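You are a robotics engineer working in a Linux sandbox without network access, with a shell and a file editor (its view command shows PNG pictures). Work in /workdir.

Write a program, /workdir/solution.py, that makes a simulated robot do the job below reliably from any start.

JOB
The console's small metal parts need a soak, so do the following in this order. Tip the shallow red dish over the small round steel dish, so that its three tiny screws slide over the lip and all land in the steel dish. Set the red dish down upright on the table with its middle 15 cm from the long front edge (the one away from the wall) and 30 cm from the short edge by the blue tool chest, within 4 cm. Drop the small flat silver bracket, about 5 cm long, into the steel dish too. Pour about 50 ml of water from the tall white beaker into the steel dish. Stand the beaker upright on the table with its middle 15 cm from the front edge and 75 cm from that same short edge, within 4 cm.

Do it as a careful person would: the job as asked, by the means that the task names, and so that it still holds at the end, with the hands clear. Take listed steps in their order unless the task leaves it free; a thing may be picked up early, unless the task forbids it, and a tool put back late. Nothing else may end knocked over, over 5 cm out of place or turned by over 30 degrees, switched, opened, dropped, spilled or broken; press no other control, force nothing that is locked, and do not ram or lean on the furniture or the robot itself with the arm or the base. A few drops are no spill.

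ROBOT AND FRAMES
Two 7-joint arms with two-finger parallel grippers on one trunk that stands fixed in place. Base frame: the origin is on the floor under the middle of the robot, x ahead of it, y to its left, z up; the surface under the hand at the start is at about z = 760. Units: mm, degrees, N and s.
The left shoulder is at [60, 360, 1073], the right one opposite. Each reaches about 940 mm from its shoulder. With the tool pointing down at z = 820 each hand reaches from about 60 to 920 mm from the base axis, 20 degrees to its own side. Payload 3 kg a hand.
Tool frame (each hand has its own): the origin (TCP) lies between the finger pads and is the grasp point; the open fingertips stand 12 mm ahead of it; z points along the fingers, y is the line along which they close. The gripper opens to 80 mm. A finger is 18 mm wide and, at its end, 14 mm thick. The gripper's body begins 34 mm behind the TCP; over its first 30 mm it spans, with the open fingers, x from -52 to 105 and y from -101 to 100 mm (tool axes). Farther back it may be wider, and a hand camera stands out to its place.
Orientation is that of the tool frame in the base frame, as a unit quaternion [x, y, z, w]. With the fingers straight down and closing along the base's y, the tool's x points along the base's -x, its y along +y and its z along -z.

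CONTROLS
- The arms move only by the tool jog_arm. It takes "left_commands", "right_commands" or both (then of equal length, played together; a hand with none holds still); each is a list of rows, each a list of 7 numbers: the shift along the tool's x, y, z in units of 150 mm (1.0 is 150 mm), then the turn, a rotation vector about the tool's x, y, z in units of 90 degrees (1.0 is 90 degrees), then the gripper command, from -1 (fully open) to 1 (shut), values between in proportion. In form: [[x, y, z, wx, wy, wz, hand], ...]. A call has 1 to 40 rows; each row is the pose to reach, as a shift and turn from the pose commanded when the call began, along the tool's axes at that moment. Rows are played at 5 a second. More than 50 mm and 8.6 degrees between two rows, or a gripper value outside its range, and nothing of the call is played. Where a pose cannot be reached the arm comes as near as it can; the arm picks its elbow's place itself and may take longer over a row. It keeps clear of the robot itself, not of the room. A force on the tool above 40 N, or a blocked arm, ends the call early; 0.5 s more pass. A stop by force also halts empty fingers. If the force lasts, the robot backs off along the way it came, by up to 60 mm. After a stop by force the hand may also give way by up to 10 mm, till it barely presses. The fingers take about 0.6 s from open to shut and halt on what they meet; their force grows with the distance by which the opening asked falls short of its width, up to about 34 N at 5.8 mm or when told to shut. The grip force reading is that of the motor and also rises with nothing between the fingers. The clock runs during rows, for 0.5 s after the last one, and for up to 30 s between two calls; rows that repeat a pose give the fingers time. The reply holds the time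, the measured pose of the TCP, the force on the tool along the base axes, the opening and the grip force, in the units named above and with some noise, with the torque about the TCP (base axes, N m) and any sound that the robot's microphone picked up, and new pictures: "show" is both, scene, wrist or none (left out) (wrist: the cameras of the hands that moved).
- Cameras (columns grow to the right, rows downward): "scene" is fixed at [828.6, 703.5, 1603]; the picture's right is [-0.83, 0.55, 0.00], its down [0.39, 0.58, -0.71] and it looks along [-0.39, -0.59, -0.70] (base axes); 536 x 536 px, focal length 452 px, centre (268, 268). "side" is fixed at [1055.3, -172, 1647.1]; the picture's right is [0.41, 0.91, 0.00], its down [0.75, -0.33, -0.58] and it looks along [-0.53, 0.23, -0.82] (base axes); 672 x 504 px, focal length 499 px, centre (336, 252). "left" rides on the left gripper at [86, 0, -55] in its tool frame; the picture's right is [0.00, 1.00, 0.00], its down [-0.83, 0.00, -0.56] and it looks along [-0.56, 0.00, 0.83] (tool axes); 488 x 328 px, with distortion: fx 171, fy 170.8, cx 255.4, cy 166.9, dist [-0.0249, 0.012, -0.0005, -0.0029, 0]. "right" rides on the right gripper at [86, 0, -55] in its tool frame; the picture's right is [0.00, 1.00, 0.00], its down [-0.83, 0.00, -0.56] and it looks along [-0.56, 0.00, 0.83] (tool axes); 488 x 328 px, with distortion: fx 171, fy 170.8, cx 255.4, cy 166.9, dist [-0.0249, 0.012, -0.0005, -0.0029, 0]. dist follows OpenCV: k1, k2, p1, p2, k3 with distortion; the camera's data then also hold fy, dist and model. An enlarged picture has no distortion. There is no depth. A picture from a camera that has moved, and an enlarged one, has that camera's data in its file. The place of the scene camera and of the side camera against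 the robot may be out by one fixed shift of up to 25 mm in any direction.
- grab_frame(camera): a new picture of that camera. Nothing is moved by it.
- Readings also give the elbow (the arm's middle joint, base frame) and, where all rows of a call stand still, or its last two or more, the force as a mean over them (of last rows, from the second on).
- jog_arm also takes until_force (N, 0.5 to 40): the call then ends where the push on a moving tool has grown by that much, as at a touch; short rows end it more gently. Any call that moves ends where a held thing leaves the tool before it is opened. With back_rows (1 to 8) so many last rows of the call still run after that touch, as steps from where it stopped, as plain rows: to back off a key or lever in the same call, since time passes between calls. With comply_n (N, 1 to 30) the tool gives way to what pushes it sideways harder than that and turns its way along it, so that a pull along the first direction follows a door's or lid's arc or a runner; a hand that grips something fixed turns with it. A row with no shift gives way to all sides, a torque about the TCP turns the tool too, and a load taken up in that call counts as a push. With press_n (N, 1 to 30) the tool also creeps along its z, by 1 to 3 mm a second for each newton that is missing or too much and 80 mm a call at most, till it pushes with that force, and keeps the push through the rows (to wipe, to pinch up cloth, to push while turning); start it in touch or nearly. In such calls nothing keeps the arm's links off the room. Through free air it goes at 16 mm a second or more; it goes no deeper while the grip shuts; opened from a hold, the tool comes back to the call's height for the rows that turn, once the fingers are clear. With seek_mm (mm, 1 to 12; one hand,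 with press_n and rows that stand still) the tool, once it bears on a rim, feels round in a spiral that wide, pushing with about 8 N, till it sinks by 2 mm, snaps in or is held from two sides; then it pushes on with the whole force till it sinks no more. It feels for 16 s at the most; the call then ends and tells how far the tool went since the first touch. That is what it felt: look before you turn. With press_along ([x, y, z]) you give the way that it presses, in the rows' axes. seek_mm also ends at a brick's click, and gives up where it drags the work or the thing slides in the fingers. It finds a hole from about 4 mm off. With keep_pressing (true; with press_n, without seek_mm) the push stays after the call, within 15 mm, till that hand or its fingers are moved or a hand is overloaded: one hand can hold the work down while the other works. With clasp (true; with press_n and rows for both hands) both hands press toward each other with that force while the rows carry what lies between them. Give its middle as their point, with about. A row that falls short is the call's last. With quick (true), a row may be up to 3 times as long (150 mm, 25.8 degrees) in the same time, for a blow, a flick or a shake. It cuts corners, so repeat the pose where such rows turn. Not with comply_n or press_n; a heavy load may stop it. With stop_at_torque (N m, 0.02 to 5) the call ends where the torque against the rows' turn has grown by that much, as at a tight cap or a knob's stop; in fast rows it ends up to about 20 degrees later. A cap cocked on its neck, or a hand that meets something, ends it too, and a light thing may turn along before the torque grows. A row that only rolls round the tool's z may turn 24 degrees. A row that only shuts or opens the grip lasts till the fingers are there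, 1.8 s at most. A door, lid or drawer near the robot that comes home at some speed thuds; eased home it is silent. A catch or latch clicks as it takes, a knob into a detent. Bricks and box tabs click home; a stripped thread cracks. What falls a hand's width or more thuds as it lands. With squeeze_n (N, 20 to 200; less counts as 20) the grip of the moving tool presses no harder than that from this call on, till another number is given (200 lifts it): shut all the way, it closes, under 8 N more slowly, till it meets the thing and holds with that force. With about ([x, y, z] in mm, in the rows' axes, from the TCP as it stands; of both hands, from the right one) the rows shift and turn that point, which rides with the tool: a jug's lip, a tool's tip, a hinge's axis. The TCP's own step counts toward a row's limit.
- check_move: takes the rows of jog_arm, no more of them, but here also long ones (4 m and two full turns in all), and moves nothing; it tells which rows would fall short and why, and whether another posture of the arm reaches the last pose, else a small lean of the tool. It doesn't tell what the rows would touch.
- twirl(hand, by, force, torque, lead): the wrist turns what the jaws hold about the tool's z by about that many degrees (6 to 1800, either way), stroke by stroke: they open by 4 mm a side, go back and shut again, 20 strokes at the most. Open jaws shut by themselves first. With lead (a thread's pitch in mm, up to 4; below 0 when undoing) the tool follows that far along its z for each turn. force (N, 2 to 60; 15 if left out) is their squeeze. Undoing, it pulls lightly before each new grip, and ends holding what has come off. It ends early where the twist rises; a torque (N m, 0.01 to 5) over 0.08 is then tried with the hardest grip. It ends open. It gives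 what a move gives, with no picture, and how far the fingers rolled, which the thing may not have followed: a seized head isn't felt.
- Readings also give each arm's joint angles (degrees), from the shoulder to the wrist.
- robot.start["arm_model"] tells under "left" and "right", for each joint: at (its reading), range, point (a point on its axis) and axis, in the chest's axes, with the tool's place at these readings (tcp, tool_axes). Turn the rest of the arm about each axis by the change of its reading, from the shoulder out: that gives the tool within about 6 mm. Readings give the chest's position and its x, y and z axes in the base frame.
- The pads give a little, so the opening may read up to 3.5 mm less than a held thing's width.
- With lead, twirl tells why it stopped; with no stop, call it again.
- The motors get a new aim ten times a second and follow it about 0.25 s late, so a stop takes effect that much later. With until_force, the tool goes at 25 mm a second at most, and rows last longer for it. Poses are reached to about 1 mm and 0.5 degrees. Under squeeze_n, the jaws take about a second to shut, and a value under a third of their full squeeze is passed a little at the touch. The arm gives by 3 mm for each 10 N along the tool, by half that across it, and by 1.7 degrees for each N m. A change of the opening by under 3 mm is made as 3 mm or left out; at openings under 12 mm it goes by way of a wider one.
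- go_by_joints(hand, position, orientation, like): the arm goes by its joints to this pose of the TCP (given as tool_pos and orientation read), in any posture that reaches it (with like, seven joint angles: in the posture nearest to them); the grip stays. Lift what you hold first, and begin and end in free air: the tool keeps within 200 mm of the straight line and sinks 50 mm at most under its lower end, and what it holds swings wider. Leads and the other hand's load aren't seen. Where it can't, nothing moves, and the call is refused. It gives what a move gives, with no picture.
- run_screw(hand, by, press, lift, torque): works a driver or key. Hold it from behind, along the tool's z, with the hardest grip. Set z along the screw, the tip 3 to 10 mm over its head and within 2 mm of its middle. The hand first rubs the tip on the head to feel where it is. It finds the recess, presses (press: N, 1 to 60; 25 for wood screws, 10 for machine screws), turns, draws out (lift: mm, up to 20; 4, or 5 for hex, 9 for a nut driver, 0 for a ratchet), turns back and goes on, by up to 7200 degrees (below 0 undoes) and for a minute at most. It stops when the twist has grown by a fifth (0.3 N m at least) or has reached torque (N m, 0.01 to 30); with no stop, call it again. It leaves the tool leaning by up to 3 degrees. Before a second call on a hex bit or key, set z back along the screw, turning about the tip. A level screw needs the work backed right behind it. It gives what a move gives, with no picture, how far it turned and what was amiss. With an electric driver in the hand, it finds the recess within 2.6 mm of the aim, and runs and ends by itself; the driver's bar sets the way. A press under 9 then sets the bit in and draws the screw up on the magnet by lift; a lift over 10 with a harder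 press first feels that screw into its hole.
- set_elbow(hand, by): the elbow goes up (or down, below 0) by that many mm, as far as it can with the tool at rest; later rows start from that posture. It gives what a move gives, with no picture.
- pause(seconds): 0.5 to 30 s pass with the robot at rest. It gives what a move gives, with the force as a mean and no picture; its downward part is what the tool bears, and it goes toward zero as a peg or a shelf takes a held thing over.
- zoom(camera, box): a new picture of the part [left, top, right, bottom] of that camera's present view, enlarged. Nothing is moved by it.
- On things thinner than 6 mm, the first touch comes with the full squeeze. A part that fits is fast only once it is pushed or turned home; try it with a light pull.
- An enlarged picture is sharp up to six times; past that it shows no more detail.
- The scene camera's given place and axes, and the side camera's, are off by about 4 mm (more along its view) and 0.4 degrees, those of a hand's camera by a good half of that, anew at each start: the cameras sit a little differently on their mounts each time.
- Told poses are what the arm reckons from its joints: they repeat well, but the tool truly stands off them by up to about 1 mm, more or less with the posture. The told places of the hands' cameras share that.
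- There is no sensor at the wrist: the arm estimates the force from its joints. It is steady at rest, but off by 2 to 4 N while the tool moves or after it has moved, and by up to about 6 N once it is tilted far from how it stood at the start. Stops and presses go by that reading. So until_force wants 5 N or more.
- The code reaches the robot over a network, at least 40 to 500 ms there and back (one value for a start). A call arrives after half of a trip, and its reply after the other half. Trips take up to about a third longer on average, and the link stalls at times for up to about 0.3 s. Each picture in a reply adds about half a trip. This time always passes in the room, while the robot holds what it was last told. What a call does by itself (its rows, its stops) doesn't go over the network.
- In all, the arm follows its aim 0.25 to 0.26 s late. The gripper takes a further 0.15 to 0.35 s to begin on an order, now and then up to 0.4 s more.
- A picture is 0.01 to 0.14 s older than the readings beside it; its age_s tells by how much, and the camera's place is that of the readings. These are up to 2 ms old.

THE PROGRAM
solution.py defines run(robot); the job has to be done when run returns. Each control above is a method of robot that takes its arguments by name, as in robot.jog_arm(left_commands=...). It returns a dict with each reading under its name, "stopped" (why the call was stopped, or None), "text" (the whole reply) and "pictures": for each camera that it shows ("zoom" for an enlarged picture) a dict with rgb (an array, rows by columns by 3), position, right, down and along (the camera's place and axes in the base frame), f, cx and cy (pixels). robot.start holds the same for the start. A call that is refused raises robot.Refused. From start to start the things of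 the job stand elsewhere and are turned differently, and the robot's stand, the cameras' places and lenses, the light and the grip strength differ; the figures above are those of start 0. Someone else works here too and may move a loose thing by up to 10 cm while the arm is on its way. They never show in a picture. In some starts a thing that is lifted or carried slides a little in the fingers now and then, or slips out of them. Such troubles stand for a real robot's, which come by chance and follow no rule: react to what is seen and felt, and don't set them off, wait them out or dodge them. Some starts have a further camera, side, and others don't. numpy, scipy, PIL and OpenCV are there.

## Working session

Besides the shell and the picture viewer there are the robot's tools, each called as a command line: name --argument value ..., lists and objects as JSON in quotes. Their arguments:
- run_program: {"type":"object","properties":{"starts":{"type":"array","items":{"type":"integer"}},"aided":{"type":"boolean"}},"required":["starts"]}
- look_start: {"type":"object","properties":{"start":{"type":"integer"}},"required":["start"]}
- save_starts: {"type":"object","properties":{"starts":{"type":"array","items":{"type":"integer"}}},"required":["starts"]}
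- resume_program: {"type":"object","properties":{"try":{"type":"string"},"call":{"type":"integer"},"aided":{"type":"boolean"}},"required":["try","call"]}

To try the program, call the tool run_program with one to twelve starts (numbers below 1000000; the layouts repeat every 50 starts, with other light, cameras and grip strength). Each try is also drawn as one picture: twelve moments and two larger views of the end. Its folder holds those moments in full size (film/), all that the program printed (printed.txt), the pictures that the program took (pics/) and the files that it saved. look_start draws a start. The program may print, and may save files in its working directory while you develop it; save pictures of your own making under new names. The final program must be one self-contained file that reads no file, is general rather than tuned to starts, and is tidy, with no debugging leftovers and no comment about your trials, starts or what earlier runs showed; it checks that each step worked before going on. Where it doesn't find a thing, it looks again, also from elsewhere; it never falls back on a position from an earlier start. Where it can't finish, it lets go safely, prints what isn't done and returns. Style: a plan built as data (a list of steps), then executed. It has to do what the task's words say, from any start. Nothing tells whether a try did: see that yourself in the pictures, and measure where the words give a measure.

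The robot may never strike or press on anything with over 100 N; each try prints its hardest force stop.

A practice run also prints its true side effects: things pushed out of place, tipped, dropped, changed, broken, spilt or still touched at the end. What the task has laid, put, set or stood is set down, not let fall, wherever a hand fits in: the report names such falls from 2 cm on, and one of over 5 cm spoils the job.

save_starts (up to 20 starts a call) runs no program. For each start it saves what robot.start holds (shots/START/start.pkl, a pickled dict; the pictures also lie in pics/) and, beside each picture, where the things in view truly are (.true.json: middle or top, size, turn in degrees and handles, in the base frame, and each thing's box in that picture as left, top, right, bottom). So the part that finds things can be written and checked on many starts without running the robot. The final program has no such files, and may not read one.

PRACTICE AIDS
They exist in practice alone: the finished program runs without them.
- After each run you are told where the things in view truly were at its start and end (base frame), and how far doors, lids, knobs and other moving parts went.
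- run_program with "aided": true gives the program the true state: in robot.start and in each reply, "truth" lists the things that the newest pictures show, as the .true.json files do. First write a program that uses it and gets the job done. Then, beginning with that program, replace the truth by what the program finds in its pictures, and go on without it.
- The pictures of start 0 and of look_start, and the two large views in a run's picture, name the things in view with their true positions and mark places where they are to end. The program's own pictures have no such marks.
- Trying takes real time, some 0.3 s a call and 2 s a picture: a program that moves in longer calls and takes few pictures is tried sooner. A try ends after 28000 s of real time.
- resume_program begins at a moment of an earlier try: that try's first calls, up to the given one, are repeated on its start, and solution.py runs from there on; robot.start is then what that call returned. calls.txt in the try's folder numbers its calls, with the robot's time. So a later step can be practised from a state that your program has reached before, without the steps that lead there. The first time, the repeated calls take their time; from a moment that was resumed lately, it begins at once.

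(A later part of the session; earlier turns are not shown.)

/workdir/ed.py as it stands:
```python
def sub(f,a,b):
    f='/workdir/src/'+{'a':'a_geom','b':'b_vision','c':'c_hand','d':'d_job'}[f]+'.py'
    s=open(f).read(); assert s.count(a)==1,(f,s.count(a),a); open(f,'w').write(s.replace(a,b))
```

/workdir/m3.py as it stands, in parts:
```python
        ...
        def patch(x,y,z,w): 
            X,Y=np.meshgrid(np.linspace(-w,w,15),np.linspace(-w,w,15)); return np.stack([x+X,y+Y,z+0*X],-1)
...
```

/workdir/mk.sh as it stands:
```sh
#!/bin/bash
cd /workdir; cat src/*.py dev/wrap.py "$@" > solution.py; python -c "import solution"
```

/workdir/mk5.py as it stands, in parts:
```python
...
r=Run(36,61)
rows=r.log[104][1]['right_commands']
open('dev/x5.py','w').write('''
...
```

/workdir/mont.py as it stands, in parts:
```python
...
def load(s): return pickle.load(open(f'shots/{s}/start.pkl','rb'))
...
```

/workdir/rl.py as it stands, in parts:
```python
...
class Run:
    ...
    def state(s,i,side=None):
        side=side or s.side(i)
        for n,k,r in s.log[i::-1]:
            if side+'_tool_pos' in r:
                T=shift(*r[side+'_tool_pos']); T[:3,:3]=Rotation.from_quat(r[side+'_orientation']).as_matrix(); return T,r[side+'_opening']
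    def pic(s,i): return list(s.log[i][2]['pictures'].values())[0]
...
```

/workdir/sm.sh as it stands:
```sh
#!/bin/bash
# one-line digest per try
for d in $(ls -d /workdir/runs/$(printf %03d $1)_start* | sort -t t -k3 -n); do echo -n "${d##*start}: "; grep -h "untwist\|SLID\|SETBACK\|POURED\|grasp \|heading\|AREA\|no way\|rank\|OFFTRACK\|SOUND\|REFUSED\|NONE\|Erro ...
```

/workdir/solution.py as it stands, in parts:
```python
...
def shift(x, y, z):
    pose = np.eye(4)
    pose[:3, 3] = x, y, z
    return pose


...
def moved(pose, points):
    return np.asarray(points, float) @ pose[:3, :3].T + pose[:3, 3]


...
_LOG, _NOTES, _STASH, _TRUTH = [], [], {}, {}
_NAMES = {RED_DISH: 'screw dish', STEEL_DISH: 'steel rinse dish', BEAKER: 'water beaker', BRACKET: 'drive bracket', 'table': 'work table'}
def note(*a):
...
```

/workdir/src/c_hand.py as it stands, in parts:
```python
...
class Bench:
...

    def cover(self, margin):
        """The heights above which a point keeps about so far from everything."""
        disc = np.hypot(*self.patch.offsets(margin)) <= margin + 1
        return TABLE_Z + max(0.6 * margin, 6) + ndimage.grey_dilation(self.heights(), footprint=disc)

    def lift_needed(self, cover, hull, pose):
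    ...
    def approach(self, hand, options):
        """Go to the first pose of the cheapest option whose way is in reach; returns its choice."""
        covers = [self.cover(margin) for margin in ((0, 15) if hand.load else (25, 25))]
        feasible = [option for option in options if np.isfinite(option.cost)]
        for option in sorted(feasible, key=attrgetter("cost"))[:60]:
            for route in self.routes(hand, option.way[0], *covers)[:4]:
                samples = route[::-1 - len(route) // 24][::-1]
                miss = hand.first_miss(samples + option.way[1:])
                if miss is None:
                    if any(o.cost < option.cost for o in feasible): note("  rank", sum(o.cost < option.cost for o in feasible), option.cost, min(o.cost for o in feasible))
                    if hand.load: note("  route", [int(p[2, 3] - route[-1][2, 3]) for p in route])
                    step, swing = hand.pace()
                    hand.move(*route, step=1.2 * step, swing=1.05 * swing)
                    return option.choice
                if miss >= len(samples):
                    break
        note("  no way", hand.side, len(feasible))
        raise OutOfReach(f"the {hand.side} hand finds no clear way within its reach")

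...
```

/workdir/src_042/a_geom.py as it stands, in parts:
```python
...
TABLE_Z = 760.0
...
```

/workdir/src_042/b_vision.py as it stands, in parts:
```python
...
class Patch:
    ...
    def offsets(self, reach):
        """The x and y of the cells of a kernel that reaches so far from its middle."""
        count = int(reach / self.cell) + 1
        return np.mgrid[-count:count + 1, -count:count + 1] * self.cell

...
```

View /workdir/runs/044_start71/film.png

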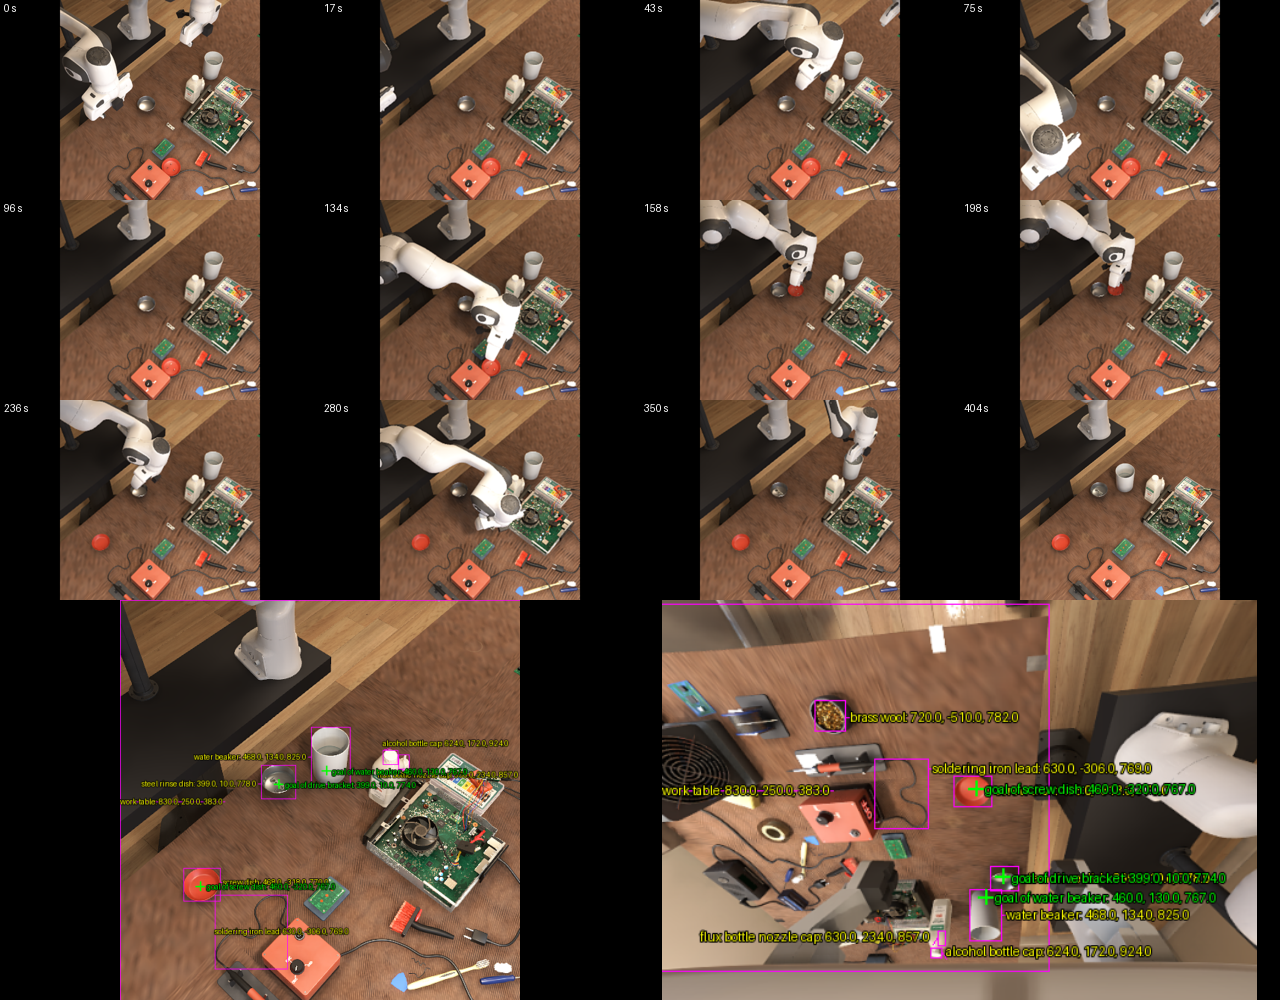

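```bash
cd /workdir && python - <<'E'
import pickle,numpy as np
import solution as S
from solution import *
L,_=pickle.load(open('runs/044_start71/log.pkl','rb'))
def pose(r,side='right'):
    p=shift(*r[side+'_tool_pos']); p[:3,:3]=Rotation.from_quat(r[side+'_orientation']).as_matrix(); return p
for i in (101,104):
    print(L[i][2]['text'][:330].replace('\n',' | '))
p0=pose(L[101][2])
tr={t['name']:t for t in L[101][2]['truth']}
print(tr['screw dish'],tr.get('steel rinse dish'))
c=moved(inv(p0),tr['screw dish']['centre'])
for row in L[104][1]['right_commands']:
    p=shift(*np.array(row[:3])*150); p[:3,:3]=Rotation.from_rotvec(np.array(row[3:6])*90,degrees=True).as_matrix()
    q=p0@p; d=moved(q,c); print(q[:3,3],d,'bottom %.0f'%(d[2]-9.5),'dist steel %.0f'%norm(d[:2]-[487,-28]), 'dist new %.0f'%norm(d[:2]-[399,10]))
for i in range(95,106):
    print(i,L[i][0],[t['centre'] for t in L[i][2].get('truth') or [] if t['name'] in('steel rinse dish','screw dish')])
E
cat runs/044_start71/printed.txt; ls runs/044_start71
```

```text
time_s: 149.3 | left_tool_pos: [450.4, 479.9, 1140.4] | left_orientation: [0.676, 0.737, 0.001, -0.001] | left_force: [1.6, 1.0, -1.0] | left_torque: [-0.28, 0.11, 0.16] | left_opening: 80.0 | left_grasp_force: 0.1 | left_joint angles: [-2.0, -27.7, -12.9, 135.5, -6.3, 71.7, -96.5] | left_elbow: [-16.0, 376.0, 1390.0] | right_tool_pos: [777.6, -1
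time_s: 156.4 | left_tool_pos: [450.4, 480.0, 1140.4] | left_orientation: [0.676, 0.737, 0.001, -0.001] | left_force: [0.6, 0.2, -0.3] | left_torque: [-0.27, 0.08, 0.1] | left_opening: 80.0 | left_grasp_force: 0.1 | left_joint angles: [-2.0, -27.7, -12.9, 135.5, -6.3, 71.7, -96.5] | left_elbow: [-16.0, 376.0, 1390.0] | right_tool_pos: [447.3, 116
{'name': 'screw dish', 'centre': [787.0, -188.0, 779.0], 'size': [84.0, 82.0, 19.0], 'yaw': -92.0, 'tilt': 4, 'foot_top_z': [766.0, 792.0]} {'name': 'steel rinse dish', 'centre': [487.0, -28.0, 778.0], 'size': [90.0, 88.0, 35.0], 'yaw': -157.0, 'tilt': 0, 'foot_top_z': [760.0, 795.0]}
[ 777.6 -151.2  799.5] [ 787.  -188.   789.1] bottom 780 dist steel 340 dist new 436
[ 756.7 -143.3  807.4] [ 766.2 -180.2  797.2] bottom 788 dist steel 318 dist new 413
[ 735.9 -135.4  811.5] [ 745.3 -172.3  801.5] bottom 792 dist steel 296 dist new 391
[ 715.  -127.4  812.1] [ 724.4 -164.4  802.4] bottom 793 dist steel 274 dist new 369
[ 694.1 -119.5  812.2] [ 703.6 -156.5  802.7] bottom 793 dist steel 252 dist new 347
[ 673.2 -111.6  812.2] [ 682.7 -148.6  803. ] bottom 793 dist steel 230 dist new 325
[ 652.3 -103.6  812.1] [ 661.8 -140.8  803.1] bottom 794 dist steel 208 dist new 303
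[631.4 -95.7 808.3] [ 640.9 -132.9  799.6] bottom 790 dist steel 186 dist new 281
[610.5 -87.7 807.8] [ 620.1 -125.   799.3] bottom 790 dist steel 165 dist new 259
[589.6 -79.8 809.2] [ 599.2 -117.1  800.9] bottom 791 dist steel 143 dist new 237
[568.8 -71.9 821.4] [ 578.3 -109.2  813.4] bottom 804 dist steel 122 dist new 215
[556.7 -53.1 821.5] [566.3 -90.4 813.5] bottom 804 dist steel 101 dist new 195
[544.6 -34.3 821.6] [554.2 -71.6 813.6] bottom 804 dist steel 80 dist new 175
[532.6 -15.5 821.7] [542.1 -52.8 813.7] bottom 804 dist steel 60 dist new 156
[520.5   3.4 821.7] [530.1 -34.  813.8] bottom 804 dist steel 43 dist new 138
[508.5  22.2 821.8] [518.  -15.2 813.9] bottom 804 dist steel 34 dist new 122
[496.4  41.  821.8] [505.9   3.6 814. ] bottom 804 dist steel 37 dist new 107
[484.3  59.8 821.9] [493.9  22.4 814. ] bottom 804 dist steel 51 dist new 96
[472.3  78.6 821.9] [481.8  41.2 814. ] bottom 805 dist steel 69 dist new 89
[460.2  97.4 818.9] [469.8  60.  811.1] bottom 802 dist steel 90 dist new 87
[454.1 106.8 804.5] [463.7  69.5 796.7] bottom 787 dist steel 100 dist new 88
[448.1 116.3 790.1] [457.6  78.9 782.4] bottom 773 dist steel 111 dist new 90
[448.1 116.3 790.1] [457.6  78.9 782.4] bottom 773 dist steel 111 dist new 90
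95 grab_frame [[790.0, -190.0, 770.0], [487.0, -28.0, 778.0]]
96 zoom [[790.0, -190.0, 770.0], [487.0, -28.0, 778.0]]
97 jog_arm [[790.0, -190.0, 770.0], [487.0, -28.0, 778.0]]
98 jog_arm [[788.0, -187.0, 770.0], [487.0, -28.0, 778.0]]
99 jog_arm [[788.0, -187.0, 770.0], [487.0, -28.0, 778.0]]
100 jog_arm [[788.0, -188.0, 770.0], [487.0, -28.0, 778.0]]
101 jog_arm [[787.0, -188.0, 779.0], [487.0, -28.0, 778.0]]
102 grab_frame [[787.0, -188.0, 779.0], [487.0, -28.0, 778.0]]
103 check_move [[787.0, -188.0, 779.0], [487.0, -28.0, 778.0]]
104 jog_arm [[458.0, 74.0, 771.0], [399.0, 10.0, 778.0]]
105 grab_frame [[458.0, 74.0, 771.0], [399.0, 10.0, 778.0]]
Could not tip the screws into the steel dish yet: the red dish is sliding out of the fingers
Could not drop the bracket into the steel dish yet: the bracket is no longer at its place
calls.txt
film
film.png
log.pkl
notes.txt
pics
printed.txt
solution.py
```

```bash
cd /workdir && python - <<'E'
from ed import *
sub('c','''    def cover(self, margin):
        """The heights above which a point keeps about so far from everything."""
        disc = np.hypot(*self.patch.offsets(margin)) <= margin + 1
        return TABLE_Z + max(0.6 * margin, 6) + ndimage.grey_dilation(self.heights(), footprint=disc)
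''','''    def cover(self, margin, headroom=0):
        """The heights above which a point keeps about so far from everything.

        headroom is added over the things on the table, for a load that may slide in the fingers.
        """
        disc = np.hypot(*self.patch.offsets(margin)) <= margin + 1
        heights = ndimage.grey_dilation(self.heights(), footprint=disc)
        return TABLE_Z + max(0.6 * margin, 6) + heights + headroom * (heights > 0)
''')
sub('c','''        covers = [self.cover(margin) for margin in ((0, 15) if hand.load else (25, 25))]
''','''        covers = [self.cover(margin, 11) if hand.load else self.cover(25) for margin in (0, 15)]
''')
E
grep -h "SLID" runs/0[2-4]*/notes.txt | sed 's/.*seat //' | awk '{print int($1)}' | sort -n | uniq -c | tr '\n' ';'; ./mk.sh
```

```text
      6 4;     11 5;      7 6;      5 7;      2 8;      5 9;      3 10;      3 11;      2 12;      1 14;
```

run_program --starts '[71,77,78,79,80,81,82,83,84]' --aided true

```text
start 71: the program ran to its end; ended at 330 s after 232 calls; force stops 0; side effects: none; picture: runs/045_start71/film.png
truly, at the start (base frame, mm): screw dish middle [790.0, -190.0, 770.0], turned -90.0 degrees; steel rinse dish middle [487.0, -28.0, 778.0], turned -157.0 degrees; work table middle [830.0, 250.0, 383.0], turned -90.0 degrees; drive bracket middle [653.0, -32.0, 765.0], turned 180.0 degrees; water beaker middle [601.0, 365.0, 825.0], turned 40.0 degrees; alcohol bottle cap middle [624.0, 172.0, 924.0], turned -89.0 degrees; soldering station power key middle [740.0, -272.0, 846.0], slid to -0.0 (shut 0.0, open 2.0); flux bottle nozzle cap middle [630.0, 234.0, 857.0], turned -90.0 degrees; soldering iron lead middle [630.0, -306.0, 769.0]; isopropyl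 alcohol bottle middle [624.0, 172.0, 844.0], turned -89.0 degrees; temperature dial middle [782.0, -324.0, 853.0], turned to -120.0 degrees (shut -120.0, open 120.0); soldering station middle [770.0, -300.0, 802.0], turned -90.0 degrees; practice board middle [705.0, -145.0, 770.0], turned -90.0 degrees; flux bottle middle [630.0, 234.0, 803.0], turned -90.0 degrees; soldering iron middle [757.0, -415.0, 800.0], turned 0.0 degrees; console front cover middle [680.0, 151.0, 785.0], turned -90.0 degrees
truly, at the end (base frame, mm): screw dish middle [469.0, -318.0, 770.0], turned -92.0 degrees; steel rinse dish middle [487.0, -28.0, 778.0], turned -157.0 degrees; work table middle [830.0, 250.0, 383.0], turned -90.0 degrees; drive bracket middle [498.0, -25.0, 769.0], turned 167.0 degrees; water beaker middle [464.0, 135.0, 825.0], turned 44.0 degrees; alcohol bottle cap middle [624.0, 172.0, 924.0], turned -89.0 degrees; flux bottle nozzle cap middle [630.0, 234.0, 857.0], turned -90.0 degrees; soldering iron lead middle [630.0, -306.0, 769.0]; brass wool middle [720.0, -510.0, 782.0], slid to -0.0 (shut 0.0, open 12.0)
truly, parts that move: soldering station power key slides from 0 (shut) to 2 (open) mm: -0 at the start, -0 to -0 on the way, -0 at the end; temperature dial turns from -120 (shut) to 120 (open) degrees: -120 at the start, -120 to -120 on the way, -120 at the end; cooling fan rotor turns from 0 (shut) to 360 (open) degrees: -0 at the start, -0 to -0 on the way, -0 at the end; resistor box lid turns from 0 (shut) to 105 (open) degrees: -0 at the start, -0 to -0 on the way, -0 at the end; brass wool slides from 0 (shut) to 12 (open) mm: -0 at the start, -0 to -0 on the way, -0 at the end; fume extractor key slides from 0 (shut) to 2 (open) mm: -0 at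 the start, -0 to -0 on the way, -0 at the end; near box latch turns from 0 (shut) to 90 (open) degrees: -0 at the start, -0 to -0 on the way, -0 at the end; far box latch turns from 0 (shut) to 90 (open) degrees: -0 at the start, -0 to -0 on the way, -0 at the end

start 77: the program ran to its end; ended at 351 s after 232 calls; force stops 0; side effects: none; picture: runs/045_start77/film.png
truly, at the start (base frame, mm): screw dish middle [740.0, -90.0, 770.0], turned -90.0 degrees; steel rinse dish middle [386.0, 5.0, 778.0], turned 89.0 degrees; work table middle [780.0, 350.0, 383.0], turned -90.0 degrees; drive bracket middle [595.0, 59.0, 765.0], turned 130.0 degrees; water beaker middle [452.0, 285.0, 825.0], turned 71.0 degrees; alcohol bottle cap middle [574.0, 272.0, 924.0], turned -89.0 degrees; flux bottle nozzle cap middle [580.0, 334.0, 857.0], turned -90.0 degrees; isopropyl alcohol bottle middle [574.0, 272.0, 844.0], turned -89.0 degrees; soldering station power key middle [690.0, -172.0, 846.0], slid to -0.0 (shut 0.0, open 2.0); temperature dial middle [732.0, -224.0, 853.0], turned to -120.0 degrees (shut -120.0, open 120.0); flux bottle middle [580.0, 334.0, 803.0], turned -90.0 degrees; console front cover middle [630.0, 251.0, 785.0], turned -90.0 degrees; cooling fan rotor middle [725.0, 213.0, 813.0], turned to -0.0 degrees (shut 0.0, open 360.0); soldering station middle [720.0, -200.0, 802.0], turned -90.0 degrees; yellow jumper wire middle [768.0, 377.0, 835.0]; soldering iron lead middle [580.0, -206.0, 769.0]
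truly, at the end (base frame, mm): screw dish middle [422.0, -220.0, 770.0], turned -77.0 degrees; steel rinse dish middle [386.0, 5.0, 778.0], turned 89.0 degrees; work table middle [780.0, 350.0, 383.0], turned -90.0 degrees; drive bracket middle [386.0, 2.0, 769.0], turned 134.0 degrees; water beaker middle [424.0, 232.0, 825.0], turned 43.0 degrees; alcohol bottle cap middle [574.0, 272.0, 924.0], turned -89.0 degrees; flux bottle nozzle cap middle [580.0, 334.0, 857.0], turned -90.0 degrees; flux bottle middle [580.0, 334.0, 803.0], turned -90.0 degrees; isopropyl alcohol bottle middle [574.0, 272.0, 844.0], turned -89.0 degrees; near box latch middle [674.0, 491.0, 778.0], turned to -0.0 degrees (shut 0.0, open 90.0); brass wool middle [670.0, -410.0, 782.0], slid to -0.0 (shut 0.0, open 12.0); resistor bundle middle [657.0, 443.0, 765.0], turned -88.0 degrees; brass wool tip cleaner middle [670.0, -410.0, 774.0], turned -90.0 degrees; resistor box lid middle [719.0, 435.0, 791.0], turned to -0.0 degrees (shut 0.0, open 105.0); programmer board middle [761.0, 455.0, 814.0], turned 82.0 degrees; soldering iron middle [707.0, -315.0, 800.0], turned 0.0 degrees
truly, parts that move: soldering station power key slides from 0 (shut) to 2 (open) mm: -0 at the start, -0 to -0 on the way, -0 at the end; temperature dial turns from -120 (shut) to 120 (open) degrees: -120 at the start, -120 to -120 on the way, -120 at the end; cooling fan rotor turns from 0 (shut) to 360 (open) degrees: -0 at the start, -0 to -0 on the way, -0 at the end; brass wool slides from 0 (shut) to 12 (open) mm: -0 at the start, -0 to -0 on the way, -0 at the end; near box latch turns from 0 (shut) to 90 (open) degrees: -0 at the start, -0 to -0 on the way, -0 at the end; resistor box lid turns from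 0 (shut) to 105 (open) degrees: -0 at the start, -0 to -0 on the way, -0 at the end; far box latch turns from 0 (shut) to 90 (open) degrees: -0 at the start, -0 to -0 on the way, -0 at the end; fume extractor key slides from 0 (shut) to 2 (open) mm: -0 at the start, -0 to -0 on the way, -0 at the end

start 78: the program ran to its end; ended at 338 s after 232 calls; force stops 0; side effects: none; picture: runs/045_start78/film.png
truly, at the start (base frame, mm): screw dish middle [740.0, -190.0, 770.0], turned -90.0 degrees; steel rinse dish middle [413.0, -127.0, 778.0], turned 12.0 degrees; work table middle [780.0, 250.0, 383.0], turned -90.0 degrees; drive bracket middle [548.0, 50.0, 765.0], turned 15.0 degrees; water beaker middle [381.0, 137.0, 825.0], turned -144.0 degrees; alcohol bottle cap middle [574.0, 172.0, 924.0], turned -88.0 degrees; soldering station power key middle [690.0, -272.0, 846.0], slid to -0.0 (shut 0.0, open 2.0); flux bottle nozzle cap middle [580.0, 234.0, 857.0], turned -90.0 degrees; temperature dial middle [732.0, -324.0, 853.0], turned to -120.0 degrees (shut -120.0, open 120.0); isopropyl alcohol bottle middle [574.0, 172.0, 844.0], turned -88.0 degrees; soldering iron middle [707.0, -415.0, 800.0], turned 0.0 degrees; soldering station middle [720.0, -300.0, 802.0], turned -90.0 degrees; flux bottle middle [580.0, 234.0, 803.0], turned -90.0 degrees; soldering iron lead middle [580.0, -306.0, 769.0]; console front cover middle [630.0, 151.0, 785.0], turned -90.0 degrees; soldering iron stand middle [700.0, -415.0, 783.0], turned -90.0 degrees
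truly, at the end (base frame, mm): screw dish middle [420.0, -318.0, 770.0], turned -64.0 degrees; steel rinse dish middle [413.0, -127.0, 778.0], turned 12.0 degrees; work table middle [780.0, 250.0, 383.0], turned -90.0 degrees; drive bracket middle [423.0, -123.0, 771.0], turned 15.0 degrees; water beaker middle [419.0, 136.0, 825.0], turned -143.0 degrees; alcohol bottle cap middle [574.0, 172.0, 924.0], turned -88.0 degrees; flux bottle nozzle cap middle [580.0, 234.0, 857.0], turned -90.0 degrees; brass wool middle [670.0, -510.0, 782.0], slid to -0.0 (shut 0.0, open 12.0); soldering iron middle [707.0, -415.0, 800.0], turned 0.0 degrees; soldering iron lead middle [580.0, -306.0, 769.0]; brass wool tip cleaner middle [670.0, -510.0, 774.0], turned -90.0 degrees; temperature dial middle [732.0, -324.0, 853.0], turned to -120.0 degrees (shut -120.0, open 120.0); soldering station power key middle [690.0, -272.0, 846.0], slid to -0.0 (shut 0.0, open 2.0); flux bottle middle [580.0, 234.0, 803.0], turned -90.0 degrees; resistor bundle middle [656.0, 343.0, 765.0], turned -88.0 degrees
truly, parts that move: soldering station power key slides from 0 (shut) to 2 (open) mm: -0 at the start, -0 to -0 on the way, -0 at the end; temperature dial turns from -120 (shut) to 120 (open) degrees: -120 at the start, -120 to -120 on the way, -120 at the end; cooling fan rotor turns from 0 (shut) to 360 (open) degrees: -0 at the start, -0 to -0 on the way, -0 at the end; brass wool slides from 0 (shut) to 12 (open) mm: -0 at the start, -0 to -0 on the way, -0 at the end; resistor box lid turns from 0 (shut) to 105 (open) degrees: -0 at the start, -0 to -0 on the way, -0 at the end; fume extractor key slides from 0 (shut) to 2 (open) mm: -0 at the start, -0 to -0 on the way, -0 at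 the end

start 79: the program ran to its end; ended at 325 s after 236 calls; force stops 0; side effects: none; picture: runs/045_start79/film.png
truly, at the start (base frame, mm): screw dish middle [840.0, -140.0, 770.0], turned -90.0 degrees; steel rinse dish middle [482.0, -29.0, 778.0], turned 87.0 degrees; work table middle [880.0, 300.0, 383.0], turned -90.0 degrees; drive bracket middle [685.0, 32.0, 765.0], turned 81.0 degrees; water beaker middle [418.0, 317.0, 825.0], turned -52.0 degrees; alcohol bottle cap middle [674.0, 222.0, 924.0], turned -89.0 degrees; flux bottle nozzle cap middle [680.0, 284.0, 857.0], turned -90.0 degrees; isopropyl alcohol bottle middle [674.0, 222.0, 844.0], turned -89.0 degrees; soldering station power key middle [790.0, -222.0, 846.0], slid to -0.0 (shut 0.0, open 2.0); temperature dial middle [832.0, -274.0, 853.0], turned to -120.0 degrees (shut -120.0, open 120.0); flux bottle middle [680.0, 284.0, 803.0], turned -90.0 degrees; soldering iron lead middle [680.0, -256.0, 769.0]; soldering iron middle [807.0, -365.0, 800.0], turned 0.0 degrees; console front cover middle [730.0, 201.0, 785.0], turned -90.0 degrees; soldering station middle [820.0, -250.0, 802.0], turned -90.0 degrees; yellow jumper wire middle [868.0, 327.0, 835.0]
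truly, at the end (base frame, mm): screw dish middle [518.0, -273.0, 770.0], turned -93.0 degrees; steel rinse dish middle [482.0, -29.0, 778.0], turned 87.0 degrees; work table middle [880.0, 300.0, 383.0], turned -90.0 degrees; drive bracket middle [482.0, -29.0, 769.0], turned 68.0 degrees; water beaker middle [519.0, 179.0, 825.0], turned -51.0 degrees; alcohol bottle cap middle [674.0, 222.0, 924.0], turned -89.0 degrees; flux bottle nozzle cap middle [680.0, 284.0, 857.0], turned -90.0 degrees
truly, parts that move: soldering station power key slides from 0 (shut) to 2 (open) mm: -0 at the start, -0 to -0 on the way, -0 at the end; temperature dial turns from -120 (shut) to 120 (open) degrees: -120 at the start, -120 to -120 on the way, -120 at the end; cooling fan rotor turns from 0 (shut) to 360 (open) degrees: -0 at the start, -0 to -0 on the way, -0 at the end; resistor box lid turns from 0 (shut) to 105 (open) degrees: -0 at the start, -0 to -0 on the way, -0 at the end; brass wool slides from 0 (shut) to 12 (open) mm: -0 at the start, -0 to -0 on the way, -0 at the end; fume extractor key slides from 0 (shut) to 2 (open) mm: -0 at the start, -0 to -0 on the way, -0 at the end

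start 80: the program ran to its end; ended at 316 s after 233 calls; force stops 0; side effects: none; picture: runs/045_start80/film.png
truly, at the start (base frame, mm): screw dish middle [790.0, -190.0, 770.0], turned -90.0 degrees; steel rinse dish middle [436.0, -154.0, 778.0], turned -142.0 degrees; work table middle [830.0, 250.0, 383.0], turned -90.0 degrees; drive bracket middle [673.0, -58.0, 765.0], turned 117.0 degrees; water beaker middle [478.0, 469.0, 825.0], turned -133.0 degrees; alcohol bottle cap middle [624.0, 172.0, 924.0], turned -89.0 degrees; flux bottle nozzle cap middle [630.0, 234.0, 857.0], turned -90.0 degrees; isopropyl alcohol bottle middle [624.0, 172.0, 844.0], turned -89.0 degrees; flux bottle middle [630.0, 234.0, 803.0], turned -90.0 degrees; console front cover middle [680.0, 151.0, 785.0], turned -90.0 degrees; soldering iron lead middle [630.0, -306.0, 769.0]; cooling fan rotor middle [775.0, 113.0, 813.0], turned to -0.0 degrees (shut 0.0, open 360.0); soldering station power key middle [740.0, -272.0, 846.0], slid to -0.0 (shut 0.0, open 2.0); yellow jumper wire middle [818.0, 277.0, 835.0]; red jumper wire middle [822.0, 266.0, 829.0]; black jumper wire middle [824.0, 273.0, 830.0]
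truly, at the end (base frame, mm): screw dish middle [467.0, -318.0, 770.0], turned -60.0 degrees; steel rinse dish middle [436.0, -154.0, 778.0], turned -142.0 degrees; work table middle [830.0, 250.0, 383.0], turned -90.0 degrees; drive bracket middle [437.0, -163.0, 769.0], turned 88.0 degrees; water beaker middle [469.0, 135.0, 825.0], turned -132.0 degrees; alcohol bottle cap middle [624.0, 172.0, 924.0], turned -89.0 degrees; flux bottle nozzle cap middle [630.0, 234.0, 857.0], turned -90.0 degrees; soldering iron lead middle [630.0, -306.0, 769.0]; brass wool middle [720.0, -510.0, 782.0], slid to -0.0 (shut 0.0, open 12.0)
truly, parts that move: cooling fan rotor turns from 0 (shut) to 360 (open) degrees: -0 at the start, -0 to -0 on the way, -0 at the end; soldering station power key slides from 0 (shut) to 2 (open) mm: -0 at the start, -0 to -0 on the way, -0 at the end; near box latch turns from 0 (shut) to 90 (open) degrees: -0 at the start, -0 to -0 on the way, -0 at the end; resistor box lid turns from 0 (shut) to 105 (open) degrees: -0 at the start, -0 to -0 on the way, -0 at the end; far box latch turns from 0 (shut) to 90 (open) degrees: -0 at the start, -0 to -0 on the way, -0 at the end; temperature dial turns from -120 (shut) to 120 (open) degrees: -120 at the start, -120 to -120 on the way, -120 at the end; brass wool slides from 0 (shut) to 12 (open) mm: -0 at the start, -0 to -0 on the way, -0 at the end; fume extractor key slides from 0 (shut) to 2 (open) mm: -0 at the start, -0 to -0 on the way, -0 at the end

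start 81: the program ran to its end; ended at 277 s after 232 calls; force stops 0; side effects: none; picture: runs/045_start81/film.png
truly, at the start (base frame, mm): screw dish middle [740.0, -140.0, 770.0], turned -90.0 degrees; steel rinse dish middle [350.0, -70.0, 778.0], turned -96.0 degrees; work table middle [780.0, 300.0, 383.0], turned -90.0 degrees; drive bracket middle [590.0, 4.0, 765.0], turned 147.0 degrees; water beaker middle [457.0, 458.0, 825.0], turned 102.0 degrees; alcohol bottle cap middle [574.0, 222.0, 924.0], turned -88.0 degrees; soldering station power key middle [690.0, -222.0, 846.0], slid to -0.0 (shut 0.0, open 2.0); temperature dial middle [732.0, -274.0, 853.0], turned to -120.0 degrees (shut -120.0, open 120.0); isopropyl alcohol bottle middle [574.0, 222.0, 844.0], turned -88.0 degrees; flux bottle nozzle cap middle [580.0, 284.0, 857.0], turned -90.0 degrees; soldering station middle [720.0, -250.0, 802.0], turned -90.0 degrees; soldering iron middle [707.0, -365.0, 800.0], turned 0.0 degrees; soldering iron lead middle [580.0, -256.0, 769.0]; flux bottle middle [580.0, 284.0, 803.0], turned -90.0 degrees; console front cover middle [630.0, 201.0, 785.0], turned -90.0 degrees; soldering iron stand middle [700.0, -365.0, 783.0], turned -90.0 degrees
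truly, at the end (base frame, mm): screw dish middle [419.0, -270.0, 770.0], turned -116.0 degrees; steel rinse dish middle [350.0, -70.0, 778.0], turned -96.0 degrees; work table middle [780.0, 300.0, 383.0], turned -90.0 degrees; drive bracket middle [352.0, -68.0, 769.0], turned 127.0 degrees; water beaker middle [419.0, 183.0, 825.0], turned 73.0 degrees; alcohol bottle cap middle [574.0, 222.0, 924.0], turned -88.0 degrees; flux bottle nozzle cap middle [580.0, 284.0, 857.0], turned -90.0 degrees; flux bottle middle [580.0, 284.0, 803.0], turned -90.0 degrees; brass wool middle [670.0, -460.0, 782.0], slid to -0.0 (shut 0.0, open 12.0); isopropyl alcohol bottle middle [574.0, 222.0, 844.0], turned -88.0 degrees; near box latch middle [673.0, 441.0, 778.0], turned to -0.0 degrees (shut 0.0, open 90.0); brass wool tip cleaner middle [670.0, -460.0, 774.0], turned -90.0 degrees; soldering iron middle [707.0, -365.0, 800.0], turned 0.0 degrees; resistor bundle middle [656.0, 393.0, 765.0], turned -88.0 degrees
truly, parts that move: soldering station power key slides from 0 (shut) to 2 (open) mm: -0 at the start, -0 to -0 on the way, -0 at the end; temperature dial turns from -120 (shut) to 120 (open) degrees: -120 at the start, -120 to -120 on the way, -120 at the end; cooling fan rotor turns from 0 (shut) to 360 (open) degrees: -0 at the start, -0 to -0 on the way, -0 at the end; brass wool slides from 0 (shut) to 12 (open) mm: -0 at the start, -0 to -0 on the way, -0 at the end; near box latch turns from 0 (shut) to 90 (open) degrees: -0 at the start, -0 to -0 on the way, -0 at the end; resistor box lid turns from 0 (shut) to 105 (open) degrees: -0 at the start, -0 to -0 on the way, -0 at the end; fume extractor key slides from 0 (shut) to 2 (open) mm: -0 at the start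, -0 to -0 on the way, -0 at the end

start 82: the program ran to its end; ended at 311 s after 232 calls; force stops 0; side effects: none; picture: runs/045_start82/film.png
truly, at the start (base frame, mm): screw dish middle [740.0, -190.0, 770.0], turned -90.0 degrees; steel rinse dish middle [391.0, -21.0, 778.0], turned -176.0 degrees; work table middle [780.0, 250.0, 383.0], turned -90.0 degrees; drive bracket middle [602.0, -21.0, 765.0], turned 159.0 degrees; water beaker middle [452.0, 187.0, 825.0], turned 21.0 degrees; alcohol bottle cap middle [574.0, 172.0, 924.0], turned -88.0 degrees; flux bottle nozzle cap middle [580.0, 234.0, 857.0], turned -90.0 degrees; isopropyl alcohol bottle middle [574.0, 172.0, 844.0], turned -88.0 degrees; flux bottle middle [580.0, 234.0, 803.0], turned -90.0 degrees; yellow jumper wire middle [768.0, 277.0, 835.0]; cooling fan rotor middle [725.0, 113.0, 813.0], turned to -0.0 degrees (shut 0.0, open 360.0); console front cover middle [630.0, 151.0, 785.0], turned -90.0 degrees; red jumper wire middle [771.0, 267.0, 829.0]; black jumper wire middle [774.0, 274.0, 830.0]; green jumper wire middle [766.0, 263.0, 822.0]; brown jumper wire middle [778.0, 277.0, 828.0]
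truly, at the end (base frame, mm): screw dish middle [414.0, -323.0, 770.0], turned -77.0 degrees; steel rinse dish middle [391.0, -21.0, 778.0], turned -176.0 degrees; work table middle [780.0, 250.0, 383.0], turned -90.0 degrees; drive bracket middle [406.0, -16.0, 769.0], turned 150.0 degrees; water beaker middle [418.0, 132.0, 825.0], turned 9.0 degrees; alcohol bottle cap middle [574.0, 172.0, 924.0], turned -88.0 degrees; flux bottle nozzle cap middle [580.0, 234.0, 857.0], turned -90.0 degrees; brass wool middle [670.0, -510.0, 782.0], slid to -0.0 (shut 0.0, open 12.0); soldering iron middle [707.0, -415.0, 800.0], turned 0.0 degrees; soldering iron lead middle [580.0, -306.0, 769.0]; brass wool tip cleaner middle [670.0, -510.0, 774.0], turned -90.0 degrees; temperature dial middle [732.0, -324.0, 853.0], turned to -120.0 degrees (shut -120.0, open 120.0); soldering station power key middle [690.0, -272.0, 846.0], slid to -0.0 (shut 0.0, open 2.0); flux bottle middle [580.0, 234.0, 803.0], turned -90.0 degrees; resistor bundle middle [656.0, 343.0, 765.0], turned -88.0 degrees
truly, parts that move: cooling fan rotor turns from 0 (shut) to 360 (open) degrees: -0 at the start, -0 to -0 on the way, -0 at the end; temperature dial turns from -120 (shut) to 120 (open) degrees: -120 at the start, -120 to -120 on the way, -120 at the end; soldering station power key slides from 0 (shut) to 2 (open) mm: -0 at the start, -0 to -0 on the way, -0 at the end; brass wool slides from 0 (shut) to 12 (open) mm: -0 at the start, -0 to -0 on the way, -0 at the end; resistor box lid turns from 0 (shut) to 105 (open) degrees: -0 at the start, -0 to -0 on the way, -0 at the end; fume extractor key slides from 0 (shut) to 2 (open) mm: -0 at the start, -0 to -0 on the way, -0 at the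 end

start 83: the program ran to its end; ended at 349 s after 232 calls; force stops 0; side effects: none; picture: runs/045_start83/film.png
truly, at the start (base frame, mm): screw dish middle [740.0, -140.0, 770.0], turned -90.0 degrees; steel rinse dish middle [525.0, -53.0, 778.0], turned -4.0 degrees; work table middle [780.0, 300.0, 383.0], turned -90.0 degrees; drive bracket middle [567.0, 67.0, 765.0], turned 91.0 degrees; water beaker middle [330.0, 316.0, 825.0], turned 97.0 degrees; alcohol bottle cap middle [574.0, 222.0, 924.0], turned -89.0 degrees; soldering station power key middle [690.0, -222.0, 846.0], slid to -0.0 (shut 0.0, open 2.0); temperature dial middle [732.0, -274.0, 853.0], turned to -120.0 degrees (shut -120.0, open 120.0); flux bottle nozzle cap middle [580.0, 284.0, 857.0], turned -90.0 degrees; isopropyl alcohol bottle middle [574.0, 222.0, 844.0], turned -89.0 degrees; soldering station middle [720.0, -250.0, 802.0], turned -90.0 degrees; soldering iron lead middle [580.0, -256.0, 769.0]; soldering iron middle [707.0, -365.0, 800.0], turned 0.0 degrees; console front cover middle [630.0, 201.0, 785.0], turned -90.0 degrees; flux bottle middle [580.0, 284.0, 803.0], turned -90.0 degrees; practice board middle [655.0, -95.0, 770.0], turned -90.0 degrees
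truly, at the end (base frame, mm): screw dish middle [416.0, -272.0, 770.0], turned -77.0 degrees; steel rinse dish middle [525.0, -53.0, 778.0], turned -4.0 degrees; work table middle [780.0, 300.0, 383.0], turned -90.0 degrees; drive bracket middle [522.0, -60.0, 769.0], turned 34.0 degrees; water beaker middle [416.0, 182.0, 825.0], turned 113.0 degrees; alcohol bottle cap middle [574.0, 222.0, 924.0], turned -89.0 degrees; flux bottle nozzle cap middle [580.0, 284.0, 857.0], turned -90.0 degrees; flux bottle middle [580.0, 284.0, 803.0], turned -90.0 degrees; brass wool middle [670.0, -460.0, 782.0], slid to -0.0 (shut 0.0, open 12.0); isopropyl alcohol bottle middle [574.0, 222.0, 844.0], turned -89.0 degrees; brass wool tip cleaner middle [670.0, -460.0, 774.0], turned -90.0 degrees; soldering iron middle [707.0, -365.0, 800.0], turned 0.0 degrees
truly, parts that move: soldering station power key slides from 0 (shut) to 2 (open) mm: -0 at the start, -0 to -0 on the way, -0 at the end; temperature dial turns from -120 (shut) to 120 (open) degrees: -120 at the start, -120 to -120 on the way, -120 at the end; cooling fan rotor turns from 0 (shut) to 360 (open) degrees: -0 at the start, -0 to -0 on the way, -0 at the end; brass wool slides from 0 (shut) to 12 (open) mm: -0 at the start, -0 to -0 on the way, -0 at the end; resistor box lid turns from 0 (shut) to 105 (open) degrees: -0 at the start, -0 to -0 on the way, -0 at the end

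start 84: the program ran to its end; ended at 324 s after 232 calls; force stops 0; side effects: none; picture: runs/045_start84/film.png
truly, at the start (base frame, mm): screw dish middle [690.0, -140.0, 770.0], turned -90.0 degrees; steel rinse dish middle [330.0, -23.0, 778.0], turned -29.0 degrees; work table middle [730.0, 300.0, 383.0], turned -90.0 degrees; drive bracket middle [554.0, -1.0, 765.0], turned -11.0 degrees; water beaker middle [383.0, 353.0, 825.0], turned -39.0 degrees; alcohol bottle cap middle [524.0, 222.0, 924.0], turned -89.0 degrees; flux bottle nozzle cap middle [530.0, 284.0, 857.0], turned -90.0 degrees; isopropyl alcohol bottle middle [524.0, 222.0, 844.0], turned -89.0 degrees; cooling fan rotor middle [675.0, 163.0, 813.0], turned to -0.0 degrees (shut 0.0, open 360.0); console front cover middle [580.0, 201.0, 785.0], turned -90.0 degrees; flux bottle middle [530.0, 284.0, 803.0], turned -90.0 degrees; yellow jumper wire middle [718.0, 327.0, 835.0]; red jumper wire middle [722.0, 316.0, 829.0]; black jumper wire middle [724.0, 323.0, 830.0]; green jumper wire middle [716.0, 313.0, 822.0]; brown jumper wire middle [728.0, 327.0, 828.0]
truly, at the end (base frame, mm): screw dish middle [369.0, -275.0, 770.0], turned -93.0 degrees; steel rinse dish middle [330.0, -23.0, 778.0], turned -29.0 degrees; work table middle [730.0, 300.0, 383.0], turned -90.0 degrees; drive bracket middle [330.0, -23.0, 769.0], turned -16.0 degrees; water beaker middle [370.0, 178.0, 825.0], turned -56.0 degrees; alcohol bottle cap middle [524.0, 222.0, 924.0], turned -89.0 degrees; flux bottle nozzle cap middle [530.0, 284.0, 857.0], turned -90.0 degrees; brass wool middle [620.0, -460.0, 782.0], slid to -0.0 (shut 0.0, open 12.0); flux bottle middle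 [530.0, 284.0, 803.0], turned -90.0 degrees; near box latch middle [624.0, 441.0, 778.0], turned to -0.0 degrees (shut 0.0, open 90.0); brass wool tip cleaner middle [620.0, -460.0, 774.0], turned -90.0 degrees; soldering iron middle [657.0, -365.0, 800.0], turned 0.0 degrees; isopropyl alcohol bottle middle [524.0, 222.0, 844.0], turned -89.0 degrees; resistor bundle middle [607.0, 393.0, 765.0], turned -88.0 degrees; programmer board middle [711.0, 405.0, 814.0], turned 82.0 degrees; temperature dial middle [682.0, -274.0, 853.0], turned to -120.0 degrees (shut -120.0, open 120.0)
truly, parts that move: cooling fan rotor turns from 0 (shut) to 360 (open) degrees: -0 at the start, -0 to -0 on the way, -0 at the end; brass wool slides from 0 (shut) to 12 (open) mm: -0 at the start, -0 to -0 on the way, -0 at the end; temperature dial turns from -120 (shut) to 120 (open) degrees: -120 at the start, -120 to -120 on the way, -120 at the end; soldering station power key slides from 0 (shut) to 2 (open) mm: -0 at the start, -0 to -0 on the way, -0 at the end; near box latch turns from 0 (shut) to 90 (open) degrees: -0 at the start, -0 to -0 on the way, -0 at the end; resistor box lid turns from 0 (shut) to 105 (open) degrees: -0 at the start, -0 to -0 on the way, -0 at the end; far box latch turns from 0 (shut) to 90 (open) degrees: -0 at the start, -0 to -0 on the way, -0 at the end; fume extractor key slides from 0 (shut) to 2 (open) mm: -0 at the start, -0 to -0 on the way, -0 at the end
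```

```bash
cd /workdir && ./sm.sh 45; grep -h "route" runs/045_start71/notes.txt runs/045_start83/notes.txt | cut -c1-140; cp -r src src_045
```

```text
71: R296;gR 4 18 [15 -18 -0];h-75;R0;A291;A292;gR 9 32 [-0 -0 0];A1192;Ur;gL 88 30 [0 -1 -0];h-90;seat 7 SLID err [0 -2 -1] tilt 0/1 4;.;POURED 53 375;
77: R280;gR 4 18 [15 -18 -0];h-60;R0;A261;A250;gR 16 62 [40 -0 0];A1207;Ur;gL 43 30 [0 -1 0];h-120;.;POURED 48 396;
78: R290;gR 8 18 [14 -18 12];h-60;R0;A298;A304;gR 9 32 [14 5 -0];A1293;Ur;gL 88 30 [0 -1 0];h-90;.;POURED 49 356;
79: R275; rank 1 6 6;gR -1 18 [30 -18 -0];h-60;R0;A289;A290;gR 19 62 [-8 -0 -19];A1281;Ur;gL 80 30 [0 -1 -0];h-90;.;POURED 49 370;
80: R273;gR 4 18 [15 -18 0];h-75;R0;A260;A249;gR 16 32 [-62 5 -0];A1026;Ur;gL 71 30 [0 -1 -0];h-90;.;POURED 46 381;Ul;
81: R293;gR 3 18 [-0 -18 -0];h-90;R0;A301;A284;gR 15 62 [58 -0 -0];A1228;Ur;gL 151 30 [-0 -1 -0];h-120;.;POURED 52 320;
82: R284;gR 9 18 [15 -18 12];h-60;R0;A260;A267;gR 22 62 [70 0 -20];A1151;gL 47 30 [0 -1 -0];h-105;.;POURED 49 382;
83: R298;gR 4 18 [-0 -18 -0];h-75;R0;A266;A274;gR 6 62 [0 0 -0];A1174;Ur;gL 96 30 [-30 -1 12];h-105;.;POURED 61 295;
84: R278;gR 8 18 [30 -18 12];h-60;R0;A224;A217;gR 22 62 [80 0 0];A1127;Ur;gL 104 30 [-15 -1 0];h-135;.;POURED 52 313;
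[103 147s]   route [21, 27, 38, 39, 39, 39, 39, 39, 39, 32, 42, 42, 43, 43, 43, 43, 42, 42, 42, 39, 0, 0]
[116 171s]   route [0, 39, 42, 42, 42, 42, 42, 42, 42, 1, 0, 0, 0, 0, 0, 0, 0, 0, 0, 0]
[153 224s]   route [-35, -35, -35, 7, 7, 7, 5, 5, 0]
[192 279s]   route [0, 0, 0, 0, 0, 0, 0, 0, 0, 0, 0, 0, 0, 0, 0, 0]
[206 298s]   route [0, 0, 0, 0, 0]
[103 155s]   route [-29, -11, -7, -7, 2, 3, 5, 5, 5, 5, 5, 5, 5, 4, 4, 4, 4, 4, 0]
[116 180s]   route [39, 39, 34, 0, 0, 0, 0, 0, 0, 0, 0, 0, 0, 0, 0, 0, 0, 0, 0]
[153 235s]   route [-34, -28, 8, 8, 8, 5, 5, 0]
[192 290s]   route [-23, -23, -23, -23, -23, -23, -23, -15, 20, 21, 21, 21, 21, 14, 9, 0]
[206 312s]   route [30, 30, 34, 34, 34, 0, 0, 0, 0, 0, 0, 0]
```

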